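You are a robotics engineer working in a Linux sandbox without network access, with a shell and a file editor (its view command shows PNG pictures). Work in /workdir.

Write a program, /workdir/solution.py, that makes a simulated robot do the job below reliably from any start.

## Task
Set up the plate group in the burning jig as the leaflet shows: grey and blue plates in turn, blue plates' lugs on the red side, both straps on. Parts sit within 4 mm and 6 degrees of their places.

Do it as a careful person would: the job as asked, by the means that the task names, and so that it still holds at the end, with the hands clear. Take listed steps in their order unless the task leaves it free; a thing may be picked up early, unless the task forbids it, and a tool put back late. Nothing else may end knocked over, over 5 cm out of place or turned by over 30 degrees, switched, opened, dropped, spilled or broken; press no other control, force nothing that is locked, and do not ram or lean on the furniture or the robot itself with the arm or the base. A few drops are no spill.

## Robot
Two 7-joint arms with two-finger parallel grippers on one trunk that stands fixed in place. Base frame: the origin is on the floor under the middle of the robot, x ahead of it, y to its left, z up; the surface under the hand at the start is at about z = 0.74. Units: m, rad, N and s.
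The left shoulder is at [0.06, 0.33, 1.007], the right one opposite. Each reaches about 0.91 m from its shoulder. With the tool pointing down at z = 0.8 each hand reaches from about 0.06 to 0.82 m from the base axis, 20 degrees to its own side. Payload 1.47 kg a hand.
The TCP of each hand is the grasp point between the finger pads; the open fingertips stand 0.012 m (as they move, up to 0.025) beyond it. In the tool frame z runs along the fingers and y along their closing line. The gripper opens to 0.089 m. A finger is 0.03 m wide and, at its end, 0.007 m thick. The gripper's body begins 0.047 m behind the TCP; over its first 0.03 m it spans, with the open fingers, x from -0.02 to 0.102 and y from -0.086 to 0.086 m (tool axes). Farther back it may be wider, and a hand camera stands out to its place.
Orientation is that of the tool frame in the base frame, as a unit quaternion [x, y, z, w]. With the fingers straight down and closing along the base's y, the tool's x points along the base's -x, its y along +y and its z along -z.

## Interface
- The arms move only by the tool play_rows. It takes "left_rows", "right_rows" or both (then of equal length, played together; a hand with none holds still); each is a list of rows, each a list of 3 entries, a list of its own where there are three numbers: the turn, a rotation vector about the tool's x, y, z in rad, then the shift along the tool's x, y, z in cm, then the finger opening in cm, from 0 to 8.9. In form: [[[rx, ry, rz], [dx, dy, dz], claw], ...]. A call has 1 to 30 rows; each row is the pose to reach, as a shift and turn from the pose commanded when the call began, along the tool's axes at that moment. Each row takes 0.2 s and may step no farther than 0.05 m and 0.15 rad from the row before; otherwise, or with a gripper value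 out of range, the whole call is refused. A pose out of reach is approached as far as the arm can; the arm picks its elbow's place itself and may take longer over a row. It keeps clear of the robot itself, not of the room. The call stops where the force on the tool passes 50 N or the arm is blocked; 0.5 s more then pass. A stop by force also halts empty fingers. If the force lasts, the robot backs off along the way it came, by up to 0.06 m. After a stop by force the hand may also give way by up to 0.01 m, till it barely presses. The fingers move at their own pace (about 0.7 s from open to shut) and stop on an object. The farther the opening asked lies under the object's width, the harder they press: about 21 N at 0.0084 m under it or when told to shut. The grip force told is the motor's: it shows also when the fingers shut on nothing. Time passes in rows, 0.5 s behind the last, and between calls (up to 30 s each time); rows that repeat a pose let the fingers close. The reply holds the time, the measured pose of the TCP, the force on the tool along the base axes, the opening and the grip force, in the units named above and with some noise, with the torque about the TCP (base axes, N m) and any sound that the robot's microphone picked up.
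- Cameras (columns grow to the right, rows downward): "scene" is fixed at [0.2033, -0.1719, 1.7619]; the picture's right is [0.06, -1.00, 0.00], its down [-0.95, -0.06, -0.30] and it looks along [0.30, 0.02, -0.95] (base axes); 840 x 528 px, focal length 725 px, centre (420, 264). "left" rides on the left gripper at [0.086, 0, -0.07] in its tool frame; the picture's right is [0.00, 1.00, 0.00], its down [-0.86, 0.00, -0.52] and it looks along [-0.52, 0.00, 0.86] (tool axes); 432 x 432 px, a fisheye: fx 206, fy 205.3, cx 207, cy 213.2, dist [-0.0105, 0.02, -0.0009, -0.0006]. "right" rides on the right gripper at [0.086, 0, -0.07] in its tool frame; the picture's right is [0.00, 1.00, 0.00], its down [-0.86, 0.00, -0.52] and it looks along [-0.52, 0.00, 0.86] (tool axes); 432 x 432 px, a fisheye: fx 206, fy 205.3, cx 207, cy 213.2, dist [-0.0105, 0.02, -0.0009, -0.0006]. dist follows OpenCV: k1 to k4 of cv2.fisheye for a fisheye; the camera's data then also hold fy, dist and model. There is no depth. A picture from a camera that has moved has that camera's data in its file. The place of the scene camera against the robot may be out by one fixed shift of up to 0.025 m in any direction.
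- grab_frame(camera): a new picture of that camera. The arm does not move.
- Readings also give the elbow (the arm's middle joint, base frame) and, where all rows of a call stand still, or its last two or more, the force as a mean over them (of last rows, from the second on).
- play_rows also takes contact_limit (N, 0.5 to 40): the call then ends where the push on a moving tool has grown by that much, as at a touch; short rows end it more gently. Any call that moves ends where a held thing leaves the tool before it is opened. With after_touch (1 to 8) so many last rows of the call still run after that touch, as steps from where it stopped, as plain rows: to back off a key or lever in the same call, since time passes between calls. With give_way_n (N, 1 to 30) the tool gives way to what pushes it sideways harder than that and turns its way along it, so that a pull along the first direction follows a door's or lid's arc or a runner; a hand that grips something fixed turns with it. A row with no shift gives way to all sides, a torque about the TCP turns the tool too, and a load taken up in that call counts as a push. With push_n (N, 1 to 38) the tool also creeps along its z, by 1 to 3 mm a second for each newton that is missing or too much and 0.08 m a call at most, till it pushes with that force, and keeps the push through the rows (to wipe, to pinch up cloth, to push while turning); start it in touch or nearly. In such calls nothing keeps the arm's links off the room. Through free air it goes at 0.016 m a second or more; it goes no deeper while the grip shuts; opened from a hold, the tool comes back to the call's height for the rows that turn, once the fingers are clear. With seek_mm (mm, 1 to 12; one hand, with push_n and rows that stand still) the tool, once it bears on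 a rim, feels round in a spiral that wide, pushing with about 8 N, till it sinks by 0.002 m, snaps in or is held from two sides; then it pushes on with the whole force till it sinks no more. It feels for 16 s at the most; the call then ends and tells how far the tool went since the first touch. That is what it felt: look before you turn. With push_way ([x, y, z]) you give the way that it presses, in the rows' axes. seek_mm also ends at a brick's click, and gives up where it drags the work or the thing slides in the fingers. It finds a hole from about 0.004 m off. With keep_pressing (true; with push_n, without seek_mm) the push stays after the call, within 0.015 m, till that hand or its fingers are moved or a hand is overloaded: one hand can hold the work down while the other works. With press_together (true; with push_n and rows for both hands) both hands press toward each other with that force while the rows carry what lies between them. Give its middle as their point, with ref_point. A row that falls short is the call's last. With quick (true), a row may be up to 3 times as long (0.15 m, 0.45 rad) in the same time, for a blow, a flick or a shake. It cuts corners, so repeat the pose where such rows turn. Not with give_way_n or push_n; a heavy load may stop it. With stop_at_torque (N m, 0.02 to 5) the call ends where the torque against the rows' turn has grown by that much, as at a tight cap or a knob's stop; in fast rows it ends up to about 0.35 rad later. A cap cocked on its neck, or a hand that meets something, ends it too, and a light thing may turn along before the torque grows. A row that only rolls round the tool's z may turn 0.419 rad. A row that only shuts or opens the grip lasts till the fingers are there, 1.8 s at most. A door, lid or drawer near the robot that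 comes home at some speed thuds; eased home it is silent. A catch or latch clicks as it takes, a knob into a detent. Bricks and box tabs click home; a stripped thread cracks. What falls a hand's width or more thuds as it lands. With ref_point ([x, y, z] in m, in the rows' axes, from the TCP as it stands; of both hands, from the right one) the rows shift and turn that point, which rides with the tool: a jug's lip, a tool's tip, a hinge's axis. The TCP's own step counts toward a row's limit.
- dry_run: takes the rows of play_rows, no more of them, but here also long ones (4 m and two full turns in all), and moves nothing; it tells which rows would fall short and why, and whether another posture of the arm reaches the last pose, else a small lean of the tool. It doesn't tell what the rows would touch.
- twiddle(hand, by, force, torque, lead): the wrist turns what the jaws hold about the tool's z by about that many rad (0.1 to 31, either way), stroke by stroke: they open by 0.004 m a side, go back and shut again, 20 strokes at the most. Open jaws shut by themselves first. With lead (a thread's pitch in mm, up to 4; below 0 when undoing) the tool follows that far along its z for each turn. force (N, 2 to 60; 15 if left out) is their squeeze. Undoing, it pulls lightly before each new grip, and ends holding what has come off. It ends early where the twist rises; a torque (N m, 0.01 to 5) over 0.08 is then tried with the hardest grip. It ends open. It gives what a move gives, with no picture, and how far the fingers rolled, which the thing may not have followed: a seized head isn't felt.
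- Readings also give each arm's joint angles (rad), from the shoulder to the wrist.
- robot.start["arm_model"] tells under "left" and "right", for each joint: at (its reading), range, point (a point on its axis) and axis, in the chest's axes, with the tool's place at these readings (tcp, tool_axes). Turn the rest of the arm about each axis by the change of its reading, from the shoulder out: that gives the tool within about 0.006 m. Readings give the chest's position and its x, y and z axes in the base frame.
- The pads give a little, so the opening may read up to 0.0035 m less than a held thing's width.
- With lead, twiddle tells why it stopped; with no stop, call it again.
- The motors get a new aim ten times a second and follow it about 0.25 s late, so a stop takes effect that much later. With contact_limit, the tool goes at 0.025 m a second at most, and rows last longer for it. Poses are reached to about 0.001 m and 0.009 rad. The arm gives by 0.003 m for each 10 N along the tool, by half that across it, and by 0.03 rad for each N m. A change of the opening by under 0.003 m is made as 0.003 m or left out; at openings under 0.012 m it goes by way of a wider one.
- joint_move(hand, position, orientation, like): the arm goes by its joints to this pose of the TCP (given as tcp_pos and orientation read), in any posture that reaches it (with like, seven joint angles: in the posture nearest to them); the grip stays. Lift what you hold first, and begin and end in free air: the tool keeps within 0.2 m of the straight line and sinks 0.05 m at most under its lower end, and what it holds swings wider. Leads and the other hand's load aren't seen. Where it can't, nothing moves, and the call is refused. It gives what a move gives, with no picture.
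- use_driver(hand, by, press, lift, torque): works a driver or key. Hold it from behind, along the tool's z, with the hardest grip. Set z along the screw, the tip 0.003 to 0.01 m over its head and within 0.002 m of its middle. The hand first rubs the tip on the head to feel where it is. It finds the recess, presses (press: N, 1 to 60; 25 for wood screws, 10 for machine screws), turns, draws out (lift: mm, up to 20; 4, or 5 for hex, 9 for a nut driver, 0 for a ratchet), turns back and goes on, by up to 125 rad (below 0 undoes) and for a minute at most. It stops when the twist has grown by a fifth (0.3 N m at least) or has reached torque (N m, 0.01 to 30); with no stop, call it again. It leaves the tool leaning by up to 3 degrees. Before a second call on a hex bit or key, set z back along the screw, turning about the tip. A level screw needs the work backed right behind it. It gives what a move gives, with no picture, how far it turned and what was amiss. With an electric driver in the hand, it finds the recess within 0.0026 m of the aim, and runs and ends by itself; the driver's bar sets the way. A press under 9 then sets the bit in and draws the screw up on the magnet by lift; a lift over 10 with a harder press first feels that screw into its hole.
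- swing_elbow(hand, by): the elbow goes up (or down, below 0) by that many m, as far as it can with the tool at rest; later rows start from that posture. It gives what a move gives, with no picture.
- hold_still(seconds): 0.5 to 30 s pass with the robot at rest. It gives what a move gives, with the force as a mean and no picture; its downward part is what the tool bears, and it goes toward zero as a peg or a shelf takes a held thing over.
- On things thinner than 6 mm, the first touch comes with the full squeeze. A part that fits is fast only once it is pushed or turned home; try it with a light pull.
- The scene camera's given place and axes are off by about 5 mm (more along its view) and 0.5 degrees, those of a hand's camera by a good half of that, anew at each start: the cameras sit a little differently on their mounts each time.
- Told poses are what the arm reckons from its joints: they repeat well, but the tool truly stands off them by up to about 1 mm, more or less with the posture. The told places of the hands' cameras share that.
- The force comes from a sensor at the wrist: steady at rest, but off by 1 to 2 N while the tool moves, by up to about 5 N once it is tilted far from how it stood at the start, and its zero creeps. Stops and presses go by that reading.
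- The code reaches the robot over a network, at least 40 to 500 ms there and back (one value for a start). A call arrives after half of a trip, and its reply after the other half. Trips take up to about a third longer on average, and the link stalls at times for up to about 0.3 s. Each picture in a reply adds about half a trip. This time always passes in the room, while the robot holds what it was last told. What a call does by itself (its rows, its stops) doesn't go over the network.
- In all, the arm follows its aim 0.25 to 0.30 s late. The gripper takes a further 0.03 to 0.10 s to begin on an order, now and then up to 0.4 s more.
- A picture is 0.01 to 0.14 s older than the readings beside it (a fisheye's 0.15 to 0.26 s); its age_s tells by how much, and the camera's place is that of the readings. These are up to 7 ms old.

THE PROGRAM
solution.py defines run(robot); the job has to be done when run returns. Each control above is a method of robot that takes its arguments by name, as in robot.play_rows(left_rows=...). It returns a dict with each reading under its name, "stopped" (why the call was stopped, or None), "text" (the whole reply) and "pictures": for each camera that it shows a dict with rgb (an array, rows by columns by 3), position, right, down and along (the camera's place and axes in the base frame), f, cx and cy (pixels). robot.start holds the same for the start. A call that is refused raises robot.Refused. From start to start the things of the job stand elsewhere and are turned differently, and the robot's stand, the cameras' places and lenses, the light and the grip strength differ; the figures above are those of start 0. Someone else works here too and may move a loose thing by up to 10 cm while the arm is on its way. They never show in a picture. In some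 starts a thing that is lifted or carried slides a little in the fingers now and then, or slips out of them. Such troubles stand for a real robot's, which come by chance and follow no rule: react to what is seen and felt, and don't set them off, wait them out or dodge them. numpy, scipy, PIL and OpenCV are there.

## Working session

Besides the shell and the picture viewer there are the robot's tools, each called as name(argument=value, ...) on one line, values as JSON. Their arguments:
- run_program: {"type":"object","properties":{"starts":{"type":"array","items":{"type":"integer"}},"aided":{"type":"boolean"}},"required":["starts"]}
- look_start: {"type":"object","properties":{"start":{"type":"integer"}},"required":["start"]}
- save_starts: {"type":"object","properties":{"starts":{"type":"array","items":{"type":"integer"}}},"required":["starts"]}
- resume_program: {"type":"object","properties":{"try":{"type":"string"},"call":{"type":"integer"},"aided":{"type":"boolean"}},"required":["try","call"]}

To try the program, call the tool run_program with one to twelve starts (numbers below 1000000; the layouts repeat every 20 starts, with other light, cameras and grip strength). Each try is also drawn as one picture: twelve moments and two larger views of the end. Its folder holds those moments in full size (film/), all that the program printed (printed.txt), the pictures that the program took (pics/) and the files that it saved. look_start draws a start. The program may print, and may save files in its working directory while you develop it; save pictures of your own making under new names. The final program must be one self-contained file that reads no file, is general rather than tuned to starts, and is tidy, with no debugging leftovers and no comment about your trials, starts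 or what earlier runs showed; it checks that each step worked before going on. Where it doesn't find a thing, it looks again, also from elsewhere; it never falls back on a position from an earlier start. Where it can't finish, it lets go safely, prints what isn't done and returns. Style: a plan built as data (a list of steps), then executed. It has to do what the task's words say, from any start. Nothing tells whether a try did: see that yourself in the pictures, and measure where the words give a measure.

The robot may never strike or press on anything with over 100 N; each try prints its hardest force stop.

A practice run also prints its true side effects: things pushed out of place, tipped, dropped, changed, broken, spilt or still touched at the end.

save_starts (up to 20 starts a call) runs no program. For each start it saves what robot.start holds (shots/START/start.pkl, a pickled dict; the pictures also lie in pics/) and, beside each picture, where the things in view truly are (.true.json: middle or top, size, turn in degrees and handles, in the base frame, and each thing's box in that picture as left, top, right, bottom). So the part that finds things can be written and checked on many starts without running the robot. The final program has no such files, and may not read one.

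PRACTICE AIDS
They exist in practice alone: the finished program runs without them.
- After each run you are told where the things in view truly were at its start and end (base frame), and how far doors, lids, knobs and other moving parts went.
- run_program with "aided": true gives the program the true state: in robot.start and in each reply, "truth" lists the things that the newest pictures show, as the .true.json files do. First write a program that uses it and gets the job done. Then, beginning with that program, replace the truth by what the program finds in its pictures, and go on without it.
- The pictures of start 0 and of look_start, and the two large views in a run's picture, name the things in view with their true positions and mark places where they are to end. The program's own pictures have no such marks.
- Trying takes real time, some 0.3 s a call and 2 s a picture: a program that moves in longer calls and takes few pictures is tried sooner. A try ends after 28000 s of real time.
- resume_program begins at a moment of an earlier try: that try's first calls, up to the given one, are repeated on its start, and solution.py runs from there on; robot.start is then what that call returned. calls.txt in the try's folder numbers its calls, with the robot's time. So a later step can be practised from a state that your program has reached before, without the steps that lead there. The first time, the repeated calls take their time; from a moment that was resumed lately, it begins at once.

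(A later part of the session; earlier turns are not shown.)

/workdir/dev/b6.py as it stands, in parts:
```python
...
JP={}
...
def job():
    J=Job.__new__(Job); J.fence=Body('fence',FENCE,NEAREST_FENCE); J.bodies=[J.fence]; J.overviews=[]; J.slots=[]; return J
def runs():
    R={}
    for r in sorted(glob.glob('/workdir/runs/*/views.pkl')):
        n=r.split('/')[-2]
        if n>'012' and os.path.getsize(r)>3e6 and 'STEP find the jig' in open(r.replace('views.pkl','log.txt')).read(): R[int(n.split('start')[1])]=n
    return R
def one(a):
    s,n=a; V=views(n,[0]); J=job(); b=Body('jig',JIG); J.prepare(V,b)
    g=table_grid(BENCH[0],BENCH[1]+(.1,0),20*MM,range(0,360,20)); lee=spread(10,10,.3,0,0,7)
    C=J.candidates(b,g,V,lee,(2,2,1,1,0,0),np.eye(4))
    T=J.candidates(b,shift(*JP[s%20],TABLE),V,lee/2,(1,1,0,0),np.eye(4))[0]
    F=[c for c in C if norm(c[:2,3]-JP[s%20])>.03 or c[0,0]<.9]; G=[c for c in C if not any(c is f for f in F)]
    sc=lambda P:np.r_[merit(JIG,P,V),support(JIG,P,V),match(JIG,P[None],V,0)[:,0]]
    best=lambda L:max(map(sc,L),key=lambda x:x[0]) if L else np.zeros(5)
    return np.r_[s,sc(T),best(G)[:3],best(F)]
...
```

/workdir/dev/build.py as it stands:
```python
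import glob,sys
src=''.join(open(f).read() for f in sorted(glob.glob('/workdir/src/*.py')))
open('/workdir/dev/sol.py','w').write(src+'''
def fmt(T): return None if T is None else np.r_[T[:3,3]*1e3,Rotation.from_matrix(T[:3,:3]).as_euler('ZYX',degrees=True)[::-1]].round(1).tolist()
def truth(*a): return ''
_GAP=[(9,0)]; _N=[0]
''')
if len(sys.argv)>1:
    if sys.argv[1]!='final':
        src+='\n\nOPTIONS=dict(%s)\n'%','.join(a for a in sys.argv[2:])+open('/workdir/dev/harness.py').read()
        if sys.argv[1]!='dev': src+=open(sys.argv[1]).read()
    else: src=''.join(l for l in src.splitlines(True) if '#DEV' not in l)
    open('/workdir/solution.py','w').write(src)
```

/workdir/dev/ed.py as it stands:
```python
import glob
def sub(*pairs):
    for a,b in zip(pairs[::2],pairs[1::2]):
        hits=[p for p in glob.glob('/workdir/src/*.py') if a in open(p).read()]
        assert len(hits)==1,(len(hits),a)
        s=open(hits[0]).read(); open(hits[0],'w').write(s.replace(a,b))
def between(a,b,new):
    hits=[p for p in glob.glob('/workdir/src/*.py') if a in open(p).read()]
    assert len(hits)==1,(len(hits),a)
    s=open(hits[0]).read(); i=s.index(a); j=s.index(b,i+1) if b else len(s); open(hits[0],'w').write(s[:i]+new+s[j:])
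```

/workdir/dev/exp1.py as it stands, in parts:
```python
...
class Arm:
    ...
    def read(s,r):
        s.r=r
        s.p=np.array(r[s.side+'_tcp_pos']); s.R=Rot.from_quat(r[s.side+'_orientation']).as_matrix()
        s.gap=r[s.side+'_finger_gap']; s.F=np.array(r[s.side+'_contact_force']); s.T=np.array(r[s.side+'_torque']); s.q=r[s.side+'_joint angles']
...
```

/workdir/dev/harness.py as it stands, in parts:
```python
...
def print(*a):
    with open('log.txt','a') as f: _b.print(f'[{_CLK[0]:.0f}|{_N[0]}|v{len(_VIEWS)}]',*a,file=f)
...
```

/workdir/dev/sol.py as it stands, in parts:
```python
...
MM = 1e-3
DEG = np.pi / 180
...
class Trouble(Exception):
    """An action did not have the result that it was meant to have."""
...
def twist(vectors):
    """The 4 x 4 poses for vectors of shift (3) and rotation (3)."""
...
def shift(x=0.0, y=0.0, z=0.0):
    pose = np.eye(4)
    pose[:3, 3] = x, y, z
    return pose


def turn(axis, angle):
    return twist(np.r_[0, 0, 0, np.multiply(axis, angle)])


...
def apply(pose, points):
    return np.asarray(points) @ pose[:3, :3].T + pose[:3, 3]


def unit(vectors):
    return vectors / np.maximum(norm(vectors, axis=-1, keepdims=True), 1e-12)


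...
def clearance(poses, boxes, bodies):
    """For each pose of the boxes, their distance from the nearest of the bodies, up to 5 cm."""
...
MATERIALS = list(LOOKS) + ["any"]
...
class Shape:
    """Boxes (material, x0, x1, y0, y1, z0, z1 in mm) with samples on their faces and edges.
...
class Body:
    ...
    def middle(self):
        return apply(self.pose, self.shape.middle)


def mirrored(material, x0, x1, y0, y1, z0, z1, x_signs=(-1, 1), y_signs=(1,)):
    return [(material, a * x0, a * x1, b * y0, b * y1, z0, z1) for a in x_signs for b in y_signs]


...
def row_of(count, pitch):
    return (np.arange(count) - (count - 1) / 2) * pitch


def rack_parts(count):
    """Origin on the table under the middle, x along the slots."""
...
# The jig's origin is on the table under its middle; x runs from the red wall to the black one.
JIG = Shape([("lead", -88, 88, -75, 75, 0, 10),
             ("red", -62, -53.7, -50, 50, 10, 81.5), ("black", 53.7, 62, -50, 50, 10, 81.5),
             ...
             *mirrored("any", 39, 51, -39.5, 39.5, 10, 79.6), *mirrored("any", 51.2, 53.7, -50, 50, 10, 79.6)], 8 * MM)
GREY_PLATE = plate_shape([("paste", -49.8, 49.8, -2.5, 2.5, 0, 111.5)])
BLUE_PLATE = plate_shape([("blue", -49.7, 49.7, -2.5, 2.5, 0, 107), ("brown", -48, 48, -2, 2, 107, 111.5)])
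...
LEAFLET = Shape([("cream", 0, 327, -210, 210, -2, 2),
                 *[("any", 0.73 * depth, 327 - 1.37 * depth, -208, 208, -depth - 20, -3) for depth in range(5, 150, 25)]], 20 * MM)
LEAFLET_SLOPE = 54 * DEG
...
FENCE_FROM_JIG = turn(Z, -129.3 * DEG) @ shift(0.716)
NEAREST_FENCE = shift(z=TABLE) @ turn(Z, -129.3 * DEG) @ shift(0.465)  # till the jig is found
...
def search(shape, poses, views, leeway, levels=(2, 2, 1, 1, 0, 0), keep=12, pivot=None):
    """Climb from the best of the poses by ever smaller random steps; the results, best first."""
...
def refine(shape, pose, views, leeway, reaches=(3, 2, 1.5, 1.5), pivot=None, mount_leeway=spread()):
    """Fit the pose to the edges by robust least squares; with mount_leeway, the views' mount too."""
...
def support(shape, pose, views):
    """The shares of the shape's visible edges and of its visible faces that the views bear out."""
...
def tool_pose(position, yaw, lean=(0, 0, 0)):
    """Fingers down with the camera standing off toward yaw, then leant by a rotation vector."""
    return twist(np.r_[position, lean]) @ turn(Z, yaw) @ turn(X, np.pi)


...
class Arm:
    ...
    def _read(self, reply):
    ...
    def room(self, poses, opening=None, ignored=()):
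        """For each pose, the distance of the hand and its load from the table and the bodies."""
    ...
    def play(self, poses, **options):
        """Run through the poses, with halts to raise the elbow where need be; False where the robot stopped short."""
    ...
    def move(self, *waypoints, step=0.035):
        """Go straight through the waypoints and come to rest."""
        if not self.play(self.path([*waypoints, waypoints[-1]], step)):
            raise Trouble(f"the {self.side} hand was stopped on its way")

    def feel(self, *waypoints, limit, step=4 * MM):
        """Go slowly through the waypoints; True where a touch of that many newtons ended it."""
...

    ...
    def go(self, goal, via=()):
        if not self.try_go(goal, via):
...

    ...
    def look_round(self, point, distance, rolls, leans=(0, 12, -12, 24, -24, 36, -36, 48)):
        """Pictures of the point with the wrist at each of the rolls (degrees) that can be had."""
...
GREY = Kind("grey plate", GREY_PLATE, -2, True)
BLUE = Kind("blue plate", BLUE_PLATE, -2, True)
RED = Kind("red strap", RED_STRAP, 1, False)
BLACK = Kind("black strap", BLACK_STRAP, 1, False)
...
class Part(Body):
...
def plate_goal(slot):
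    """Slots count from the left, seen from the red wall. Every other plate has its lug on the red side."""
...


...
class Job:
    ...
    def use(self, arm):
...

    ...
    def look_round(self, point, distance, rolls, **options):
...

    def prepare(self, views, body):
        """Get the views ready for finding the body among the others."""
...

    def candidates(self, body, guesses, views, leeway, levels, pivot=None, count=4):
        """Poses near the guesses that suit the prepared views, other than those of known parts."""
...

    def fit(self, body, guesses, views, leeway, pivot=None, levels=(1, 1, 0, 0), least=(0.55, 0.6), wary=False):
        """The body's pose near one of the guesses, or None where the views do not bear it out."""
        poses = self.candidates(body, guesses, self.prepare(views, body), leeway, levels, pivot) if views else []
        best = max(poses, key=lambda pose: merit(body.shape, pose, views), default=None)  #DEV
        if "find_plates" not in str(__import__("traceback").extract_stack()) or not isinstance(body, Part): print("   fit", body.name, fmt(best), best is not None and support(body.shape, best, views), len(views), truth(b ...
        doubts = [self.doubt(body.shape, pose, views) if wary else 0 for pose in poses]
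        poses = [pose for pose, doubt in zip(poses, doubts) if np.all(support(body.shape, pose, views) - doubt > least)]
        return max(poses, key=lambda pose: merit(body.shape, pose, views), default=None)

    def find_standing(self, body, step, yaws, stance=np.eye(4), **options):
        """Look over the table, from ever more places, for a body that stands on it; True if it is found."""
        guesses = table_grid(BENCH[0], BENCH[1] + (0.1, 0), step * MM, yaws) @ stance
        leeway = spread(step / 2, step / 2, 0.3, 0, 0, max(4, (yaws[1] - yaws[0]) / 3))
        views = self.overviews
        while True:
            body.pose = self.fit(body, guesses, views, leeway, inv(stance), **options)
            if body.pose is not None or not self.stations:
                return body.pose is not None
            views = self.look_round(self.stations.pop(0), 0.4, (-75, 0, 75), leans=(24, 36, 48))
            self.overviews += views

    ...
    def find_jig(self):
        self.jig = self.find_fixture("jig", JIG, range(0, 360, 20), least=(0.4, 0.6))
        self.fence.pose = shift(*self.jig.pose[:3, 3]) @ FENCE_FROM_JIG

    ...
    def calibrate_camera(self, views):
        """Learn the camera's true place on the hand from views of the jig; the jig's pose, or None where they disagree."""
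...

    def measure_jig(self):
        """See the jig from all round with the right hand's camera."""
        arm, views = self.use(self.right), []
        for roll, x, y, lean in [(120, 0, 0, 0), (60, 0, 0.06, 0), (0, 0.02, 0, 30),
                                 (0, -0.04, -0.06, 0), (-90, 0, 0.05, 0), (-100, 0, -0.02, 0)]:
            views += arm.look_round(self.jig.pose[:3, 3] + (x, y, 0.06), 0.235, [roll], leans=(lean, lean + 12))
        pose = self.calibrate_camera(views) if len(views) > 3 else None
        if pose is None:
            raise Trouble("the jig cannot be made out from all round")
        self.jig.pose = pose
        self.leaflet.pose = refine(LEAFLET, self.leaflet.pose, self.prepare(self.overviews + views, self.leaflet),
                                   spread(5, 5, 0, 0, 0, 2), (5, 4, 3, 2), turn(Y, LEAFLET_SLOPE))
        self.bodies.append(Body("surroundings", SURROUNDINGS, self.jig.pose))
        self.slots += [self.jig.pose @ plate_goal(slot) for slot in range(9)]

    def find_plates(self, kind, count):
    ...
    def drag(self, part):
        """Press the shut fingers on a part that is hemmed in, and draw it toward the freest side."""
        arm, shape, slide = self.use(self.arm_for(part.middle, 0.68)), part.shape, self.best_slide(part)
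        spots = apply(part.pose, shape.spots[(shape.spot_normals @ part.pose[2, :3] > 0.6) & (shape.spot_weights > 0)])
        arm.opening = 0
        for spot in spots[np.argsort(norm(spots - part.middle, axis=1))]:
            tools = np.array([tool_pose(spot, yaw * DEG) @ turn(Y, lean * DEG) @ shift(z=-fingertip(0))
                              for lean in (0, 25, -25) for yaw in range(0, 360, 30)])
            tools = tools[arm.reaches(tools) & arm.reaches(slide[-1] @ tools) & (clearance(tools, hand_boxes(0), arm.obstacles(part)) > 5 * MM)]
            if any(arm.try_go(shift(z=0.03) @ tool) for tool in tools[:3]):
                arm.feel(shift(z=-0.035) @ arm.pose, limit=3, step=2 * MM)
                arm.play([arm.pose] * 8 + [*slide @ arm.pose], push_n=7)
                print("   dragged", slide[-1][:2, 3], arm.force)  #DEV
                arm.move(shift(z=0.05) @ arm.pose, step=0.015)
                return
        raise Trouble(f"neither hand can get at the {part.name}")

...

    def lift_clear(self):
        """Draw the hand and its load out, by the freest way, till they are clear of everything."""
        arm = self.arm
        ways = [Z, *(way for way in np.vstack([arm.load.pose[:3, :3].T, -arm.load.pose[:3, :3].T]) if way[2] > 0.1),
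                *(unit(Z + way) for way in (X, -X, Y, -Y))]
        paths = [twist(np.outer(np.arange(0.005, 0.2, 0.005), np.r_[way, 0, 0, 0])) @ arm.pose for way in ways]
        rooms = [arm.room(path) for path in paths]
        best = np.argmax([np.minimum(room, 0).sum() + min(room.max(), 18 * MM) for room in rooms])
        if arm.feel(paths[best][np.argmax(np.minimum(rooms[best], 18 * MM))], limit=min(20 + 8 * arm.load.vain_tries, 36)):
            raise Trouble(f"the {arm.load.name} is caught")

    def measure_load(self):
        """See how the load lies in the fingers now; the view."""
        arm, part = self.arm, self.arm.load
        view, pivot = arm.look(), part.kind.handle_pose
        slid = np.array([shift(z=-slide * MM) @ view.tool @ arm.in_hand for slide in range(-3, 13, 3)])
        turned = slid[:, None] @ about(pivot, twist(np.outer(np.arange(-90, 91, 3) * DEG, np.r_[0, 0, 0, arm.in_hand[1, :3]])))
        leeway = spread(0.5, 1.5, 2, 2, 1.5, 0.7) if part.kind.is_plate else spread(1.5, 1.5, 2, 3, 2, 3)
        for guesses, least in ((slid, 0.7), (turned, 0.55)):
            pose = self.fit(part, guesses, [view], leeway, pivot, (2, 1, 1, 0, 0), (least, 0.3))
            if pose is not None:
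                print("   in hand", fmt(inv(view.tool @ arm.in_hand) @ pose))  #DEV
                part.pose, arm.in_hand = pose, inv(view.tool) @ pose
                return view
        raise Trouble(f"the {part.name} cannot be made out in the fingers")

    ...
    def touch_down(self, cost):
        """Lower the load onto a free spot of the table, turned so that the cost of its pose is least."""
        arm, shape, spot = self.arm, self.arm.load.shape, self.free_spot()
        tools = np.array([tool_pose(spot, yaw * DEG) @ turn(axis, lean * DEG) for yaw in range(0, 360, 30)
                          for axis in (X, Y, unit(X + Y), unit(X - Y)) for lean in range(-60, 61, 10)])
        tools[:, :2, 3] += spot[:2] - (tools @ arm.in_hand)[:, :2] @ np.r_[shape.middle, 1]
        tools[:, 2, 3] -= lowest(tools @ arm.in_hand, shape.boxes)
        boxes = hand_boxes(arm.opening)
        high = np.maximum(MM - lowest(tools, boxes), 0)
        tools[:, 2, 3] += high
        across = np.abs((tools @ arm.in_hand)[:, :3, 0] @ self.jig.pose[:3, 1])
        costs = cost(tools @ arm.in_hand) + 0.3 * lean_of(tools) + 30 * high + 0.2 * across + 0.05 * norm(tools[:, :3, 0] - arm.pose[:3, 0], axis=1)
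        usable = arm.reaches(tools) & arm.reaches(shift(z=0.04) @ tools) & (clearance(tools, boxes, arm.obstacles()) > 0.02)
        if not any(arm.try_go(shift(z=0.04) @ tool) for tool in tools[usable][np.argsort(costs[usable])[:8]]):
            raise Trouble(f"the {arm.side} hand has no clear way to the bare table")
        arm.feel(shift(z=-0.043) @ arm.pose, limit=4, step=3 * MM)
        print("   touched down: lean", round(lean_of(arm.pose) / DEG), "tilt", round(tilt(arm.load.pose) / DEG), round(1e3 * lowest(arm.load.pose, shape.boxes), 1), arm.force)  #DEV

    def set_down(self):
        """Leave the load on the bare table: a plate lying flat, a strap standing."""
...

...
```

```bash
cd /workdir; cat > /tmp/e.py <<'E'
from ed import *
between('JIG = Shape([("lead", -88',"GREY_PLATE =",
'''RED_WALL = ("red", -62, -53.7, -50, 50, 10, 81.5)
JIG = Shape([("lead", -88, 88, -75, 75, 0, 10), RED_WALL, ("black", 53.7, 62, -50, 50, 10, 81.5),
             *mirrored("brass", 39, 51, 39.7, 49.5, 10, 79.6, y_signs=(-1, 1)),
             *mirrored("any", 39, 51, -39.5, 39.5, 10, 79.6), *mirrored("any", 51.2, 53.7, -50, 50, 10, 79.6)],
            8 * MM, telling=[RED_WALL], may_hide=False)
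''')
between("    def measure_jig(self):","        self.leaflet.pose = refine(",
'''    def measure_jig(self):
        """See the jig from all round with the right hand's camera; where it is not borne out, look for it anew."""
        while True:
            arm, views = self.use(self.right), []
            for roll, x, y, lean in [(120, 0, 0, 0), (60, 0, 0.06, 0), (0, 0.02, 0, 30),
                                     (0, -0.04, -0.06, 0), (-90, 0, 0.05, 0), (-100, 0, -0.02, 0)]:
                views += arm.look_round(self.jig.pose[:3, 3] + (x, y, 0.06), 0.235, [roll], leans=(lean, lean + 12))
            pose = self.calibrate_camera(views) if len(views) > 3 else None
            if pose is not None:
                break
            self.bodies.remove(self.jig)
            self.fence.pose, self.overviews = NEAREST_FENCE, []
            self.find_jig()
        self.jig.pose = pose
''')
sub('JIG, range(0, 360, 20), least=(0.4, 0.6))','JIG, range(0, 360, 15), least=(0.5, 0.6))')
E
/tmp/py /tmp/e.py; python dev/build.py; sed -i 's/range(0,360,20)); lee=spread(10,10,.3,0,0,7)/range(0,360,15)); lee=spread(10,10,.3,0,0,5)/' dev/b6.py; time /tmp/py dev/b6.py; cat src/50_parts.py
```

```text
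42
[[  0.     1.48   0.71   0.83   0.19   0.12   0.     0.     0.     0.54   0.31   0.3    0.02  -0.02]
 [  7.15   1.49   0.75   0.86   0.2    0.16   1.5    0.74   0.85   0.59   0.4    0.3    0.02  -0.  ]
 [ 43.5    1.71   0.92   0.92   0.27   0.24   1.72   0.92   0.92   0.71   0.5    0.3    0.09   0.06]
 [106.95   1.81   0.96   0.96   0.34   0.35   1.82   0.96   0.96   1.46   0.92   0.3    0.28   0.19]
 [109.     1.9    0.98   0.97   0.34   0.36   1.9    0.98   0.97   1.49   0.96   0.33   0.28   0.29]]
[62.    1.74  0.95  0.9   0.26  0.27  0.    0.    0.    1.48  0.96  0.3   0.21  0.23]
# ---------------------------------------------------------------- parts and grips

HALF_TURN = turn(Z, np.pi)
SLOT_PIVOT = shift(z=16 * MM)  # a plate leans in its slot about this height
PLAY = 14 * MM  # how much wider than a part the fingers open
EASE = 1.6 * MM  # an opening this much under a lug's width lets it turn in the grip


@dataclass(frozen=True, eq=False)
class Kind:
    """A kind of part. Its handle is the box by which it is set in: the lug or the post."""
    name: str
    shape: Shape
    handle: int
    is_plate: bool

    @property
    def handle_pose(self):
        return shift(*self.shape.boxes[self.handle].mean(0))


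GREY = Kind("grey plate", GREY_PLATE, -2, True)
BLUE = Kind("blue plate", BLUE_PLATE, -2, True)
RED = Kind("red strap", RED_STRAP, 1, False)
BLACK = Kind("black strap", BLACK_STRAP, 1, False)


@dataclass(eq=False)
class Part(Body):
    kind: Kind = None
    goal: np.ndarray = None  # in the jig's frame
    sure: bool = False  # seen at its pose since it was last handled
    vain_tries: int = 0  # attempts in a row that left it where it lay


@dataclass(frozen=True, eq=False)
class Grips:
    """Tool poses in a part's frame that take it across one width, with a cost for the poorer ones."""
    width: float
    by_handle: bool
    holds: np.ndarray
    costs: np.ndarray


def plate_goal(slot):
    """Slots count from the left, seen from the red wall. Every other plate has its lug on the red side."""
    return shift(0, (36 - 9 * slot) * MM, 10 * MM) @ turn(Z, np.pi * slot)


def strap_goal(kind):
    return shift((-35 if kind is RED else 35) * MM, 0, 138 * MM) @ turn(Z, np.pi / 2)


def holds_round(frames, width, leans, offsets, depths):
    """Tool poses that come down the frames' z and close along their y, varied in degrees and mm."""
    variants = np.array([turn(X, np.pi) @ turn(Y, lean * DEG) @ shift(offset * MM, 0, depth * MM - fingertip(width))
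                         for lean in leans for offset in offsets for depth in depths])
    return (np.array(frames)[:, None] @ variants).reshape(-1, 4, 4)


def under_pads(box, holds):
    """Points that fill the box, and for each hold which of them lie between the pads."""
    points = np.random.default_rng(0).uniform(*box, (300, 3))
    x, _, z = (inv(holds)[:, :3] @ np.c_[points, np.ones(300)].T).transpose(1, 0, 2)
    return points, (np.abs(x) < 15 * MM) & (z < fingertip(0))


@lru_cache(maxsize=None)
def handle_grips(kind):
    if kind.is_plate:
        width, yaws, most, offsets, depths = 22 * MM, (-90, 90), 90, range(-16, 17, 2), range(-1, 10)
    else:
        width, yaws, most, offsets, depths = 16 * MM, range(0, 360, 30), 130, (-8, -4, 0, 4, 8), range(0, 13, 2)
    frames = [kind.handle_pose @ turn(Z, yaw * DEG) for yaw in yaws]
    holds = holds_round(frames, width, range(-most, most + 1, 10), offsets, depths)
    cover = under_pads(kind.shape.boxes[kind.handle], holds)[1].mean(1)
    gap = np.minimum(*(box_gaps(holds, hand_boxes(opening), kind.shape.boxes[:kind.handle]) for opening in (width, width + PLAY)))
    off_middle = np.abs(inv(holds)[:, 0] @ kind.handle_pose[:, 3])
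    costs = -2 * np.sqrt(cover) + 0.4 * lean_of(holds) + 10 * off_middle + 0.2 * np.abs(holds[:, 1, 1]) + tightness(gap)
    usable = (cover > 0.25) & (gap > 0.6 * MM)
    return Grips(width, True, holds[usable], costs[usable])


@lru_cache(maxsize=None)
def rim_grips(kind):
    """Grips on the broad box, good only for getting a part out of a corner."""
    middle, size = kind.shape.middle, np.ptp(kind.shape.boxes[0], axis=0)
    result = []
    for across in np.eye(3)[size < 0.03]:
        width, (a, b) = size @ across, np.eye(3)[across == 0]
        frames = [twist(np.r_[middle + out * np.maximum(size / 2 - 0.012, 0) + along * share * size,
                              Rotation.from_matrix(np.c_[np.cross(across, out), across, out]).as_rotvec()])
                  for out, along in ((a, b), (-a, b), (b, a), (-b, a)) for share in (-0.36, -0.18, 0, 0.18, 0.36)]
        holds = holds_round([*frames, *frames @ HALF_TURN], width, range(-45, 46, 15), [0], (0, 4, 8, 12))
        tips = holds[:, :3] @ [0, 0, fingertip(width), 1]
        usable = box_gaps(holds, hand_boxes(width + 2 * MM), kind.shape.boxes) > 0.5 * MM
        result.append(Grips(width, False, holds[usable], 1 + 15 * norm(tips - middle, axis=1)[usable]))
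    return result


def straight_holds(holds):
    """The holds from straight above that the holds on a lug turn into when the plate is stood up."""
    return np.array([tool_pose([35 * MM, 0, 115 * MM + fingertip(0)], yaw * DEG) for yaw in (-90, 90)])[(holds[..., 0, 1] > 0) * 1]


def swing(plate, hold):
    """The poses of a plate and the holds on it as it turns upright about its lug's outer corner.

    The fingers slide deeper only once it is steep enough not to skid on the table.
    """
    points, held = under_pads(plate.shape.boxes[plate.kind.handle], hold[None])
    points = points[held[0]] if held.any() else points
    pivot = shift(*points.mean(0)[:2], points[:, 2].max() - MM)
    upright = placed(turn(Z, heading(plate.pose[:3, 0])), *plate.pose[:3, 3])
    shares = np.minimum(np.arange(1, 31) / 22, 1)[:, None]
    poses = plate.pose @ twist(shares * untwist(inv(plate.pose) @ upright))
    poses[:, 2, 3] -= lowest(poses, plate.shape.boxes)
    holds = about(pivot, twist(shares * untwist(straight_holds(hold) @ inv(hold)) * [0, 0, 0, 1, 1, 1])) @ hold
    steep = np.cumsum(tilt(poses) < 10 * DEG)
    holds[:, 2, 3] -= steep / steep[-1] * ((holds[-1] - straight_holds(hold))[2, 3] + 2.5 * MM)
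    return poses, holds


def tightness(gaps):
    """0 for gaps of 4 mm and more, rising to 1 for none."""
    return np.clip(1 - gaps / (4 * MM), 0, 1) ** 2


def table_grid(low, high, step, yaws):
    return twist([[x, y, TABLE, 0, 0, yaw * DEG] for x in np.arange(low[0], high[0], step)
                  for y in np.arange(low[1], high[1], step) for yaw in yaws])


def level_pivot(body):
    """A pivot in the body's middle that has the table's axes."""
    return inv(body.pose) @ shift(*body.middle)


def slot_stances(pose, most):
    """The poses that a plate takes as it leans to and fro in a slot, by up to so many degrees."""
    return pose @ about(SLOT_PIVOT, twist(np.outer(range(-most, most + 1, 2), [0, 0, 0, DEG, 0, 0])))


def resting_guesses(shape, views, point, reach, count=20000):
    """Random poses, many of them square to the table, round spots where the views show the shape's colour."""
    random = np.random.default_rng(0)
    spots = np.r_[point[:2], TABLE] + random.uniform((-reach, -reach, 0), (reach, reach, 0.17), (int(5e6 * reach ** 2), 3))
    votes = sum(view.colour_at(spots, shape.materials[0]) for view in views)
    spots = spots[np.argsort(-votes)[:int(1.5e5 * np.prod(np.sort(np.ptp(shape.boxes[0], axis=0))[1:]))]]
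    square = Rotation.from_rotvec(np.outer(random.uniform(0, np.pi, count), Z)) * Rotation.create_group("O")[np.arange(count) % 24]
    rotations = np.vstack([square.as_rotvec(), Rotation.random(count, random).as_rotvec()])
    poses = twist(np.c_[random.normal(random.choice(spots, 2 * count), 0.008), rotations]) @ shift(*-shape.middle)
    heights = lowest(poses, shape.boxes[:1])
    poses[:, 2, 3] -= np.where(random.random(2 * count) < 0.3, heights, np.minimum(heights, 0))
    return poses


def jammed_guesses(shape, seats, count=6000):
    """Random poses of a plate that has stuck over one of the seats, turned in its own plane."""
    random = np.random.default_rng(0)
    changes = random.uniform((-0.03, 0, 0, 0, -np.pi, 0), (0.03, 0, 0.08, 0, np.pi, 0), (count, 6))
    changes *= np.minimum(random.uniform(0, 3, (count, 1)), 1)
    return random.choice(seats, count) @ about(shift(*shape.middle), twist(changes))


def resting_gaps(poses, shape, bodies):
    """How far the shape is from the table and the bodies; below 0 where its broad box pierces them."""
    gaps = [lowest(poses, shape.boxes)]
    for body in bodies:
        solid = body.shape.boxes[:1] if isinstance(body, Part) else body.shape.boxes[body.shape.materials != ANY]
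        local = inv(body.pose) @ poses
        gaps += [box_gaps(local, shape.boxes[:1], solid), box_gaps(local, shape.boxes, body.shape.boxes).clip(0)]
    return np.min(gaps, 0)


def look_alikes(kind):
    """Turns of a part that leave its broad box nearly as it was."""
    if kind.is_plate:
        turns = [turn(Y, quarter * np.pi / 2) @ turn(Z, half * np.pi) for quarter in range(4) for half in range(2)]
    else:
        turns = [turn(X, eighth * np.pi / 4) for eighth in range(8)]
    return about(shift(*kind.shape.middle), np.array(turns))


real	0m53.865s
user	1m37.030s
sys	0m2.750s
```

```bash
cd /workdir; cat > /tmp/e.py <<'E'
from ed import *
between("    def fit(self, body,","        best = max(poses, key",
'''    def fit(self, body, guesses, views, leeway, pivot=None, levels=(1, 1, 0, 0), least=(0.55, 0.6), wary=False, count=4):
        """The body's pose near one of the guesses, or None where the views do not bear it out."""
        poses = self.candidates(body, guesses, self.prepare(views, body), leeway, levels, pivot, count) if views else []
''')
sub("body.pose = self.fit(body, guesses, views, leeway, inv(stance), **options)","body.pose = self.fit(body, guesses, views, leeway, inv(stance), count=15, **options)")
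E
/tmp/py /tmp/e.py; python dev/build.py; cat > dev/b7.py <<'E'
from b6 import *
# robustness of the first search for each fixture, with the grid shifted at random
def one(a):
    s,n=a; out=[]; R=np.random.default_rng(s); jx,jy=JP[s%20]
    log=open(f'/workdir/runs/{n}/log.txt').read()
    import re
    nv=lambda t:(lambda m:m and int(m.group(1)))(re.search(r'\|v(\d+)\] STEP '+t,log))
    AV=views(n,range(nv('find the red strap') or 1)); B=AV[-1].d['bodies']
    def run(name,shape,V,known,step,yaws,true,stance=np.eye(4),sym=False,reps=2,**o):
        for k in range(reps):
            J=job(); J.stations=[]; J.overviews=V; J.bodies+=known; J.leaflet=known[1] if len(known)>1 else None
            b=Part(name,shape,kind=RED if name=='red' else BLACK) if name in('red','black') else Body(name,shape)
            tg=table_grid; d=shift(*R.uniform(-.01,.01,2)); r=turn(Z,R.uniform(-.5,.5)*(yaws[1]-yaws[0])*DEG)
            sol.table_grid=lambda *a:d@tg(*a)@r
            t=time.process_time(); J.find_standing(b,step,yaws,stance,**o); t=time.process_time()-t
            if b.pose is None: out.append((name,s,-1,0,0,t)); continue
            e=norm(apply(b.pose,shape.middle)[:2]-true)*1e3+(500*(b.pose[0,0]<.9) if name=='jig' else 0)
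            out.append((name,s,e,*support(shape,b.pose,V),t))
    L=(2,2,1,1,0,0); V0=AV[:nv('find the leaflet')]
    run('jig',JIG,V0,[],20,range(0,360,15),(jx,jy),reps=3,levels=L,least=(.5,.6))
    if len(AV)<8: return out
    P=dict(B); jig=Body('jig',JIG,P['jig']); lf=Body('leaflet',LEAFLET,P['leaflet'])
    run('leaflet',LEAFLET,V0,[jig],20,range(-60,61,6),lf.middle[:2],turn(Y,-LEAFLET_SLOPE),levels=L,least=(.3,.7))
    for v in AV:
        if v.d['side']=='right': v.mount=[w for w in AV if w.d['side']=='right'][-1].mount
    V=AV[:nv('find the blue plates')]
    for kind,c,y in ((BLUE,4,jy-.19),(GREY,5,jy+.205)):
        face=MATERIALS[kind.shape.materials[0]]; faces=[(face,-50,50,y-2.5,y+2.5,32,118) for y in row_of(c,36)]
        run(kind.name,Shape(rack_parts(c)[:1]+faces,20*MM,telling=faces),V,[jig,lf],20,range(-90,90,15),(jx-.026,y),reps=1,levels=L,least=(.4,.6))
    return out
if __name__=='__main__':
    with mp.Pool(2) as p: S=sum(p.map(one,list(runs().items()),1),[])
    for nm in dict.fromkeys(s[0] for s in S):
        a=np.array([s[1:] for s in S if s[0]==nm]); print(nm,len(a)); print(np.percentile(a[:,1:],[0,10,50,100],axis=0)); print(a[(a[:,1]<0)|(a[:,1]>22)])
E
time /tmp/py dev/b7.py
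```

```text
Still running in the background as job /tmp/bash_jobs.1000/a770c09b55dd (pid 9160).
```

```bash
cd /workdir; cat > /tmp/q.py <<'E'
import glob,re
from b6 import JP
for f in sorted(glob.glob('/workdir/runs/*/log.txt')):
    n=f.split('/')[-2]; s=int(n.split('start')[1]); jx,jy=JP[s%20]
    L=[l for l in open(f) if 'fit leaflet' not in l and 'STOP' not in l]
    for i,l in enumerate(L):
        if ' take ' in l and n!='033_start75':
            m=re.search(r'fit (\w+) plate \[([^\]]*)\]',L[i-1])
            if m:
                p=[float(x) for x in m.group(2).split(',')]
                if abs(p[0]-jx*1e3)<10 and abs(p[1]-jy*1e3)<45 and p[2]<775: print(n,m.group(1),[round(p[0]-jx*1e3,1),round(p[1]-jy*1e3,1)]+p[2:],l.split('take')[1].strip()[6:60],'|',L[i+2].split(']',1)[1].strip()[:60])
E
/tmp/py /tmp/q.py
```

```text
Traceback (most recent call last):
  File "/tmp/q.py", line 11, in <module>
    if abs(p[0]-jx*1e3)<10 and abs(p[1]-jy*1e3)<45 and p[2]<775: print(n,m.group(1),[round(p[0]-jx*1e3,1),round(p[1]-jy*1e3,1)]+p[2:],l.split('take')[1].strip()[6:60],'|',L[i+2].split(']',1)[1].strip()[:60])
                                                                                                                                                                           ~^^^^^
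IndexError: list index out of range
```

```bash
cd /workdir; cat /tmp/bash_jobs.1000/a770c09b55dd/stdout; sed -i 's/L\[i+2\]/L[min(i+2,len(L)-1)]/' /tmp/q.py; /tmp/py /tmp/q.py
```

```text
jig 126
[[0.01 0.62 0.83 2.07]
 [0.53 0.69 0.87 2.46]
 [1.73 0.85 0.92 4.76]
 [6.6  0.97 0.96 6.98]]
[]
leaflet 80
[[ 0.11  0.44  0.8   0.88]
 [ 0.35  0.56  0.8   1.19]
 [ 2.93  0.68  0.8   2.26]
 [10.48  0.88  0.8   3.2 ]]
[]
blue plate 40
[[ 0.05  0.58  0.9   7.71]
 [ 0.59  0.65  0.91  8.4 ]
 [ 1.67  0.73  0.94  9.36]
 [ 2.62  0.79  0.96 10.81]]
[]
grey plate 40
[[ 0.61  0.58  0.98  9.6 ]
 [ 0.75  0.63  0.99 10.08]
 [ 1.5   0.7   0.99 11.27]
 [ 3.22  0.77  1.   12.57]]
[]
015_start7 blue [-0.6, 25.4, 750.3, 0.2, -0.3, -179.8] nd away | elbow [(0.16, 4)] real 451 cpu 61
```

```bash
cd /workdir; cat > dev/exp5.py <<'E'

def experiment(robot):
    job=Job(robot); a=job.right
    job.fence.pose=shift(0.528,-0.11,0.74)@FENCE_FROM_JIG
    a.shut_to=0; P=a.pose.copy()
    _b.print(fmt(a.pose))
    for k in range(1,12):
        r=robot.play_rows(right_rows=[[[0,0,0],[0,0,-.15],0]]); a._read(r)
        t=min((t for t in r.get('truth') or _TRUTH[0] or [] if t['name'].startswith('pasted')),key=lambda t:abs(t['centre'][1]+.137),default=None)
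        _b.print(fmt(a.pose),a.force,r['right_torque'],a.gap,r['right_grasp_force'],r['stopped'])
        if k%4==0 or k==11:
            r=robot.grab_frame(camera='right'); t=min((t for t in r['truth'] if t['name'].startswith('pasted')),key=lambda t:abs(t['centre'][1]+.137)); _b.print(t)
E
python dev/build.py dev/exp5.py
```

```text
(no output)
```

resume_program(try="033_start75", call=333, aided=true)

```text
start 75: the program ran to its end; ended at 734 s after 16 calls; force stops 0; side effects: burn negative1 is still touched; picture: runs/034_start75/film.png
truly, at the start (base frame, m): pasted negative plate middle [0.503, 0.165, 0.816], turned 0.0 degrees; pasted negative plate middle [0.503, 0.133, 0.816], turned 0.0 degrees; pasted negative plate middle [0.503, 0.093, 0.816], turned 0.0 degrees; pasted negative plate middle [0.503, 0.057, 0.816], turned 0.0 degrees; pasted negative plate middle [0.503, 0.025, 0.816], turned 0.0 degrees; black-tipped post strap middle [0.655, 0.251, 0.759], turned -53.0 degrees; enveloped positive plate middle [0.503, -0.248, 0.816], turned 0.0 degrees; enveloped positive plate middle [0.503, -0.28, 0.816], turned 0.0 degrees; enveloped positive plate middle [0.503, -0.32, 0.816], turned 0.0 degrees; enveloped positive plate middle [0.503, -0.356, 0.816], turned 0.0 degrees; red-tipped post strap middle [0.538, -0.513, 0.759], turned -172.0 degrees
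truly, at the end (base frame, m): pasted negative plate middle [0.503, 0.165, 0.816], turned 0.0 degrees; pasted negative plate middle [0.528, -0.137, 0.833], turned 0.0 degrees; pasted negative plate middle [0.528, -0.11, 0.818], turned 0.0 degrees; pasted negative plate middle [0.529, -0.092, 0.818], turned 0.0 degrees; pasted negative plate middle [0.529, -0.074, 0.818], turned 0.0 degrees; black-tipped post strap middle [0.655, 0.251, 0.759], turned -53.0 degrees; enveloped positive plate middle [0.527, -0.084, 0.818], turned 180.0 degrees; enveloped positive plate middle [0.527, -0.101, 0.818], turned 180.0 degrees; enveloped positive plate middle [0.527, -0.119, 0.818], turned 180.0 degrees; enveloped positive plate middle [0.503, -0.356, 0.816], turned 0.0 degrees; red-tipped post strap middle [0.538, -0.513, 0.759], turned -172.0 degrees; leaflet middle [0.858, -0.178, 0.873], turned -92.0 degrees; burnt insert middle [0.5, 0.55, 0.76], turned -90.0 degrees; insert middle [0.494, 0.705, 0.78], turned -90.0 degrees; insert middle [0.556, 0.705, 0.78], turned 90.0 degrees; insert middle [0.494, 0.78, 0.78], turned -90.0 degrees
[562.4, -141.3, 889.4, -179.5, 1.5, -89.3]
[562.3, -141.4, 889.3, -179.5, 1.5, -89.3] [ 0.  -0.4 -2.2] [0.04, -0.07, 0.01] 0.0221 27.9 None
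[562.8, -140.9, 891.7, -179.5, 1.5, -89.3] [-0.5 -0.7 -2.3] [0.04, -0.07, 0.0] 0.0221 28.3 None
[562.6, -141.0, 893.0, -179.5, 1.5, -89.3] [-0.4 -0.4 -2.6] [0.05, -0.07, 0.01] 0.0221 27.8 None
[562.5, -140.9, 894.5, -179.5, 1.5, -89.3] [-0.3 -0.5 -2.7] [0.05, -0.06, 0.01] 0.0221 28.0 None
{'name': 'pasted negative plate', 'centre': [0.529, -0.137, 0.823], 'size': [0.1, 0.005, 0.136], 'yaw': 0.0, 'tilt': 0, 'foot_top_z': [0.755, 0.891]}
[562.6, -141.1, 895.7, -179.5, 1.5, -89.3] [-0.2 -0.3 -2.5] [0.02, -0.07, 0.01] 0.0221 28.3 None
[562.6, -141.0, 897.1, -179.5, 1.5, -89.3] [-0.4 -0.4 -2.6] [0.04, -0.09, 0.01] 0.0221 28.1 None
[562.5, -141.1, 898.6, -179.6, 1.5, -89.3] [-0.7 -0.2 -2.9] [0.02, -0.08, 0.01] 0.0221 27.5 None
[562.2, -141.3, 900.3, -179.5, 1.5, -89.3] [-0.5 -0.5 -2.3] [0.05, -0.07, 0.0] 0.0221 27.7 None
{'name': 'pasted negative plate', 'centre': [0.529, -0.137, 0.829], 'size': [0.1, 0.005, 0.136], 'yaw': 0.0, 'tilt': 0, 'foot_top_z': [0.761, 0.897]}
[562.4, -141.2, 901.6, -179.5, 1.5, -89.3] [-0.5 -0.3 -2.2] [0.01, -0.05, 0.0] 0.0221 27.9 None
[561.7, -141.2, 903.6, -179.5, 1.5, -89.3] [-0.2 -0.2 -2.3] [0.08, -0.09, -0.01] 0.0221 28.0 None
[562.0, -141.3, 905.0, -179.5, 1.5, -89.3] [ 0.1 -0.3 -2.6] [0.03, -0.05, 0.01] 0.0221 27.9 None
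{'name': 'pasted negative plate', 'centre': [0.528, -0.137, 0.833], 'size': [0.1, 0.005, 0.136], 'yaw': 0.0, 'tilt': 0, 'foot_top_z': [0.766, 0.901]}
```

```bash
cd /workdir; cat > /tmp/e.py <<'E'
from ed import *
between("    def lift_clear(self):","    def measure_load(",
'''    def lift_clear(self):
        """Draw the hand and its load out, by the freest way, till they are clear of everything."""
        arm, part = self.arm, self.arm.load
        axes = part.pose[:3, :3].T
        ways = [Z, *(way for way in [*axes, *-axes] if way[2] > 0.1), *(unit(Z + way) for way in (X, -X, Y, -Y))]
        in_comb = part.kind.is_plate and clearance(part.pose[None], part.shape.boxes, [self.jig])[0] < -4 * MM
        if in_comb or part.vain_tries % 3 == 2:
            ways = [Z, *(way for way in ways[1:] if abs(way @ axes[1]) < 0.1)]
        paths = [twist(np.outer(np.arange(0.005, 0.2, 0.005), np.r_[way, 0, 0, 0])) @ arm.pose for way in ways]
        rooms = [arm.room(path) for path in paths]
        best = np.argmax([np.minimum(room, 0).sum() + min(room.max(), 18 * MM) for room in rooms])
        if ways[best][2] < 0.99: print("   lift way", ways[best], in_comb)  #DEV
        if arm.feel(paths[best][np.argmax(np.minimum(rooms[best], 18 * MM))], limit=min(20 + 8 * part.vain_tries, 36)):
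            raise Trouble(f"the {part.name} is caught")

''')
sub("*slide @ arm.pose], push_n=7)","*slide @ arm.pose], push_n=7, contact_limit=25)")
E
/tmp/py /tmp/e.py; cat > dev/exp5.py <<'E'

def experiment(robot):
    job=Job(robot); a=job.right
    J=shift(0.528,-0.11,0.74)
    job.fence.pose=J@FENCE_FROM_JIG; job.jig=Body('jig',JIG,J); job.bodies.append(job.jig)
    for k in range(6): kind=[GREY,BLUE][k%2]; job.bodies.append(Part(kind.name,kind.shape,J@plate_goal(k),kind))
    p=Part('grey plate',GREY_PLATE,twist(np.r_[.5286,-.1328,.7488,np.array([1.6,-.6,.8])*DEG]),GREY); job.bodies.append(p)
    a.shut_to=0; a.load=p; a.in_hand=inv(a.pose)@p.pose; a.opening=.036
    job.lift_clear(); _b.print(fmt(a.pose),a.gap,a.force)
    job.set_down()
    a.opening=0; a.go(tool_pose(p.middle+.06*Z,0)); a.feel(shift(z=-.045)@a.pose,limit=3,step=2*MM)
    _b.print(fmt(a.pose),a.force)
    _b.print(a.play([a.pose]*8+[shift(-.0045*k)@a.pose for k in range(22)],push_n=7,contact_limit=25),fmt(a.pose),a.force)
    a.move(shift(z=.05)@a.pose)
E
python dev/build.py dev/exp5.py
```

```text
(no output)
```

resume_program(try="033_start75", call=333, aided=true)

```text
start 75: the program ran to its end; ended at 760 s after 14 calls; force stops 0; side effects: none; picture: runs/035_start75/film.png
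truly, at the start (base frame, m): pasted negative plate middle [0.503, 0.165, 0.816], turned 0.0 degrees; pasted negative plate middle [0.503, 0.133, 0.816], turned 0.0 degrees; pasted negative plate middle [0.503, 0.093, 0.816], turned 0.0 degrees; pasted negative plate middle [0.503, 0.057, 0.816], turned 0.0 degrees; pasted negative plate middle [0.503, 0.025, 0.816], turned 0.0 degrees; black-tipped post strap middle [0.655, 0.251, 0.759], turned -53.0 degrees; enveloped positive plate middle [0.503, -0.248, 0.816], turned 0.0 degrees; enveloped positive plate middle [0.503, -0.28, 0.816], turned 0.0 degrees; enveloped positive plate middle [0.503, -0.32, 0.816], turned 0.0 degrees; enveloped positive plate middle [0.503, -0.356, 0.816], turned 0.0 degrees; red-tipped post strap middle [0.538, -0.513, 0.759], turned -172.0 degrees
truly, at the end (base frame, m): pasted negative plate middle [0.503, 0.165, 0.816], turned 0.0 degrees; pasted negative plate middle [0.279, -0.072, 0.742], turned -9.0 degrees; pasted negative plate middle [0.528, -0.11, 0.818], turned 0.0 degrees; pasted negative plate middle [0.529, -0.092, 0.818], turned 0.0 degrees; pasted negative plate middle [0.529, -0.074, 0.818], turned 0.0 degrees; black-tipped post strap middle [0.655, 0.251, 0.759], turned -53.0 degrees; enveloped positive plate middle [0.527, -0.084, 0.818], turned 180.0 degrees; enveloped positive plate middle [0.527, -0.101, 0.818], turned 180.0 degrees; enveloped positive plate middle [0.527, -0.119, 0.818], turned 180.0 degrees; enveloped positive plate middle [0.503, -0.356, 0.816], turned 0.0 degrees; red-tipped post strap middle [0.538, -0.513, 0.759], turned -172.0 degrees; burnt insert middle [0.5, 0.55, 0.76], turned -90.0 degrees; insert middle [0.494, 0.705,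 0.78], turned -90.0 degrees; insert middle [0.556, 0.705, 0.78], turned 90.0 degrees; insert middle [0.494, 0.78, 0.78], turned -90.0 degrees; insert middle [0.556, 0.78, 0.78], turned 90.0 degrees
[561.6, -145.6, 1039.8, -179.5, 1.5, -89.3] 0.0221 [-0.1 -0.2 -2.6]
[316.2, -109.3, 825.7, 179.9, -0.0, -0.3] [-0.3 -0.2  0. ]
False [223.7, -107.9, 769.1, -179.9, -0.3, -0.3] [ 2.8 -0.4  7.1]
```

```bash
cd /workdir; cat runs/035_start75/log.txt | cut -c1-250
```

```text
[737|5|v0]    touched down: lean 60 tilt 60 39.9 [ 0.  -0.6 -3. ]
[760|12|v0] elbow [(0.066, 12)] [(np.float64(0.101), 12)] real 51 cpu 1
```

```bash
cd /workdir; cat runs/035_start75/calls.txt | tail -14; grep "touched down" runs/02[2-9]*/log.txt runs/03*/log.txt | sed -e 's/runs.//' -e 's/.log.txt//' | awk '{print}' | cut -c1-110 | awk '$8>3 || $8<-4' ; grep -h "touched down" runs/02[2-9]*/log.txt runs/03*/log.txt | wc -l
```

```text
334 721.5 s grab_frame
335 721.8 s grab_frame
336 728.8 s play_rows
337 731.1 s play_rows
338 731.5 s dry_run
339 735.5 s play_rows
340 736.7 s play_rows
341 737.9 s play_rows
342 739.9 s play_rows
343 740.1 s dry_run
344 745.9 s play_rows
345 751.4 s play_rows
346 758.2 s play_rows
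347 759.5 s play_rows
025_start35:[504|291|v67]    touched down: lean 60 tilt 59 28.8 [-1.3  0.  -0.8]
025_start38:[671|365|v87]    touched down: lean 60 tilt 60 37.6 [-0.1 -0.6 -1.4]
027_start105:[353|155|v35]    touched down: lean 60 tilt 61 20.3 [ 0.4  0.1 -2.7]
027_start106:[376|194|v49]    touched down: lean 61 tilt 76 7.8 [ 0.2  3.8 -3.9]
027_start106:[437|227|v54]    touched down: lean 60 tilt 59 36.9 [ 0.   0.2 -2.4]
027_start106:[792|411|v89]    touched down: lean 30 tilt 54 32.5 [-0.2  0.1 -1.4]
027_start106:[799|416|v90]    touched down: lean 30 tilt 25 8.6 [-0.5  0.2 -1.5]
028_start50:[343|152|v36]    touched down: lean 60 tilt 90 5.9 [-0.8 -2.1 -0.9]
028_start55:[377|148|v35]    touched down: lean 61 tilt 60 6.1 [ 0.  -0.1 -1. ]
028_start55:[1715|676|v143]    touched down: lean 60 tilt 60 8.5 [-0.2 -0.5 -1.2]
028_start55:[2238|894|v186]    touched down: lean 60 tilt 58 31.4 [-0.5  0.4 -1.5]
035_start75:[737|5|v0]    touched down: lean 60 tilt 60 39.9 [ 0.  -0.6 -3. ]
62
```

```bash
cd /workdir; F="runs/02[2-9]*/log.txt runs/03*/log.txt"; grep -h "table at" $F | wc -l; grep -A2 "table at" $F | awk '/table at/{f=($4>2.2)?3:0} f{print;f--}' | sed -e 's/runs.//' -e 's/.log.txt//' | cut -c1-120 | head -40; echo; grep -h "   short" $F | wc -l;  grep "   short" $F | awk '$3>4' | sed -e 's/runs.//' -e 's/.log.txt//' | cut -c1-110 | head -30; grep -h "met something" $F | wc -l
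```

```text
224
025_start38:[465|258|v65]    table at 4.6 [0.  0.  0.9]
025_start38-[467|260|v65]    gap 0.0 [-0.1 -0.2  0.3]
025_start38-[467|260|v65] Trying again: the fingers missed the grey plate.
025_start38:[523|290|v72]    table at 4.4 [-0.1  0.1  1.1]
025_start38-[526|292|v72]    gap 0.0 [ 0.1 -0.4  0.2]
025_start38-[526|292|v72] Trying again: the fingers missed the grey plate.
025_start38:[582|321|v79]    table at 4.0 [ 0.3 -0.3  1.2]
025_start38-[585|323|v79]    gap 0.0 [ 0.1 -0.3  0.4]
025_start38-[585|323|v79] Trying again: the fingers missed the grey plate.
028_start51:[686|293|v66]    table at 5.9 [-0.8 -0.3  1.2]
028_start51-[688|295|v66]    gap 0.0 [-0.4 -0.2  0.3]
028_start51-[688|295|v66] Trying again: the fingers missed the blue plate.
028_start51:[759|324|v73]    table at 5.7 [-0.6 -0.8  1.1]
028_start51-[761|326|v73]    gap 0.0 [-0.4 -0.6  0.5]
028_start51-[761|326|v73] Trying again: the fingers missed the blue plate.
028_start51:[834|356|v80]    table at 4.9 [-1.1  0.8  2.5]
028_start51-[837|358|v80]    gap 0.0 [-0.8 -0.5  0.2]
028_start51-[837|358|v80] Trying again: the fingers missed the blue plate.

357
022_start35:[143|72|v19]    short 69.0 [ 0.4 -0.4 -2.5] jig moved [0.05 0.12]
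022_start40:[186|91|v22]    short 66.7 [-0.5  0.1 -1.6] jig moved [ 0.12 -0.07]
022_start43:[743|430|v88]    short 66.1 [ 1.   0.  -2.5] jig moved [ 0.13 -0.02]
023_start31:[408|215|v49]    short 4.9 [-0.1  0.2  0.3] jig moved [0.19 0.  ]
023_start31:[716|382|v81]    short 27.0 [ 2.1  1.7 -5.1] jig moved [ 0.07 -0.16]
023_start31:[1084|581|v119]    short 62.8 [ 0.2  0.  -1.8] jig moved [0.01 0.15]
023_start40:[688|438|v101]    short 64.6 [-0.6  0.1 -1.7] jig moved [ 0.11 -0.31]
023_start40:[1202|741|v159]    short 10.1 [-0.9  0.6 -1.9] jig moved [ 0.17 -0.13]
023_start43:[266|161|v36]    short 8.8 [ 3.9  4.7 -8.2] jig moved [-0.29 -0.14]
025_start35:[712|411|v95]    short 62.0 [ 0.1 -0.6 -2.5] jig moved [-0.21 -0.13]
026_start46:[225|145|v37]    short 69.1 [ 0.2 -0.2 -2.6] jig moved [ 0.17 -0.09]
027_start101:[302|167|v34]    short 66.0 [-0.1 -0.1 -2.3] jig moved [0.48 0.02]
027_start103:[169|77|v19]    short 61.9 [ 0.4  0.3 -2.5] jig moved [ 0.06 -0.24]
027_start103:[178|83|v20]    short 63.0 [-0.4  0.6 -2.2] jig moved [-0.09 -0.16]
027_start106:[195|102|v26]    short 5.7 [ 0.7  2.7 -3.9] jig moved [-0.23 -0.16]
027_start109:[300|141|v34]    short 63.0 [-0.9  0.  -2.1] jig moved [ 0.01 -0.16]
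028_start50:[418|186|v42]    short 19.9 [ 1.4  2.7 -4.5] jig moved [-0.14 -0.1 ]
028_start50:[428|192|v43]    short 66.0 [-0.3 -0.4 -1.9] jig moved [-0.07  0.12]
028_start50:[1063|470|v106]    short 62.5 [ 0.  -0.3 -1.7] jig moved [ 0.1  -0.09]
028_start50:[1195|533|v118]    short 11.9 [-0.4 -0.2 -2. ] jig moved [ 0.26 -0.15]
028_start51:[448|197|v44]    short 67.2 [ 0.4 -0.2 -2.2] jig moved [ 0.24 -0.12]
028_start51:[1494|627|v136]    short 62.8 [ 1.3 -1.7 -0.4] jig moved [ 0.06 -0.07]
028_start51:[1503|633|v137]    short 61.0 [ 1.2 -1.7 -0.3] jig moved [ 0.02 -0.13]
028_start51:[1700|717|v155]    short 12.5 [ 1.5 -1.1 -0.5] jig moved [0.33 0.08]
028_start51:[1822|771|v166]    short 10.6 [ 1.3 -1.2  1.8] jig moved [-0.05 -0.08]
028_start52:[376|193|v42]    short 12.1 [ 0.2 -0.3 -2.3] jig moved [-0.09 -0.48]
028_start55:[1178|464|v98]    short 12.7 [ 0.   0.4 -2. ] jig moved [0.05 0.12]
033_start58:[493|243|v54]    short 68.0 [-0.4 -0.2 -2.5] jig moved [-0.12  0.16]
033_start58:[670|330|v70]    short 13.9 [-0.5 -0.4 -0.7] jig moved [-0.3   0.36]
033_start58:[1224|567|v119]    short 12.7 [-1.2 -0.2 -0.1] jig moved [-0.05  0.11]
1
```

```bash
cd /workdir; cat > /tmp/e.py <<'E'
from ed import *
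sub("arm.feel(shift(z=-0.043) @ arm.pose, limit=4, step=3 * MM)","arm.feel(shift(z=-0.042) @ arm.pose, limit=8, step=2.5 * MM)")
E
/tmp/py /tmp/e.py; python dev/build.py dev drop=0.7 'p=(0.35,0.5,0.15)'
```

```text
(no output)
```

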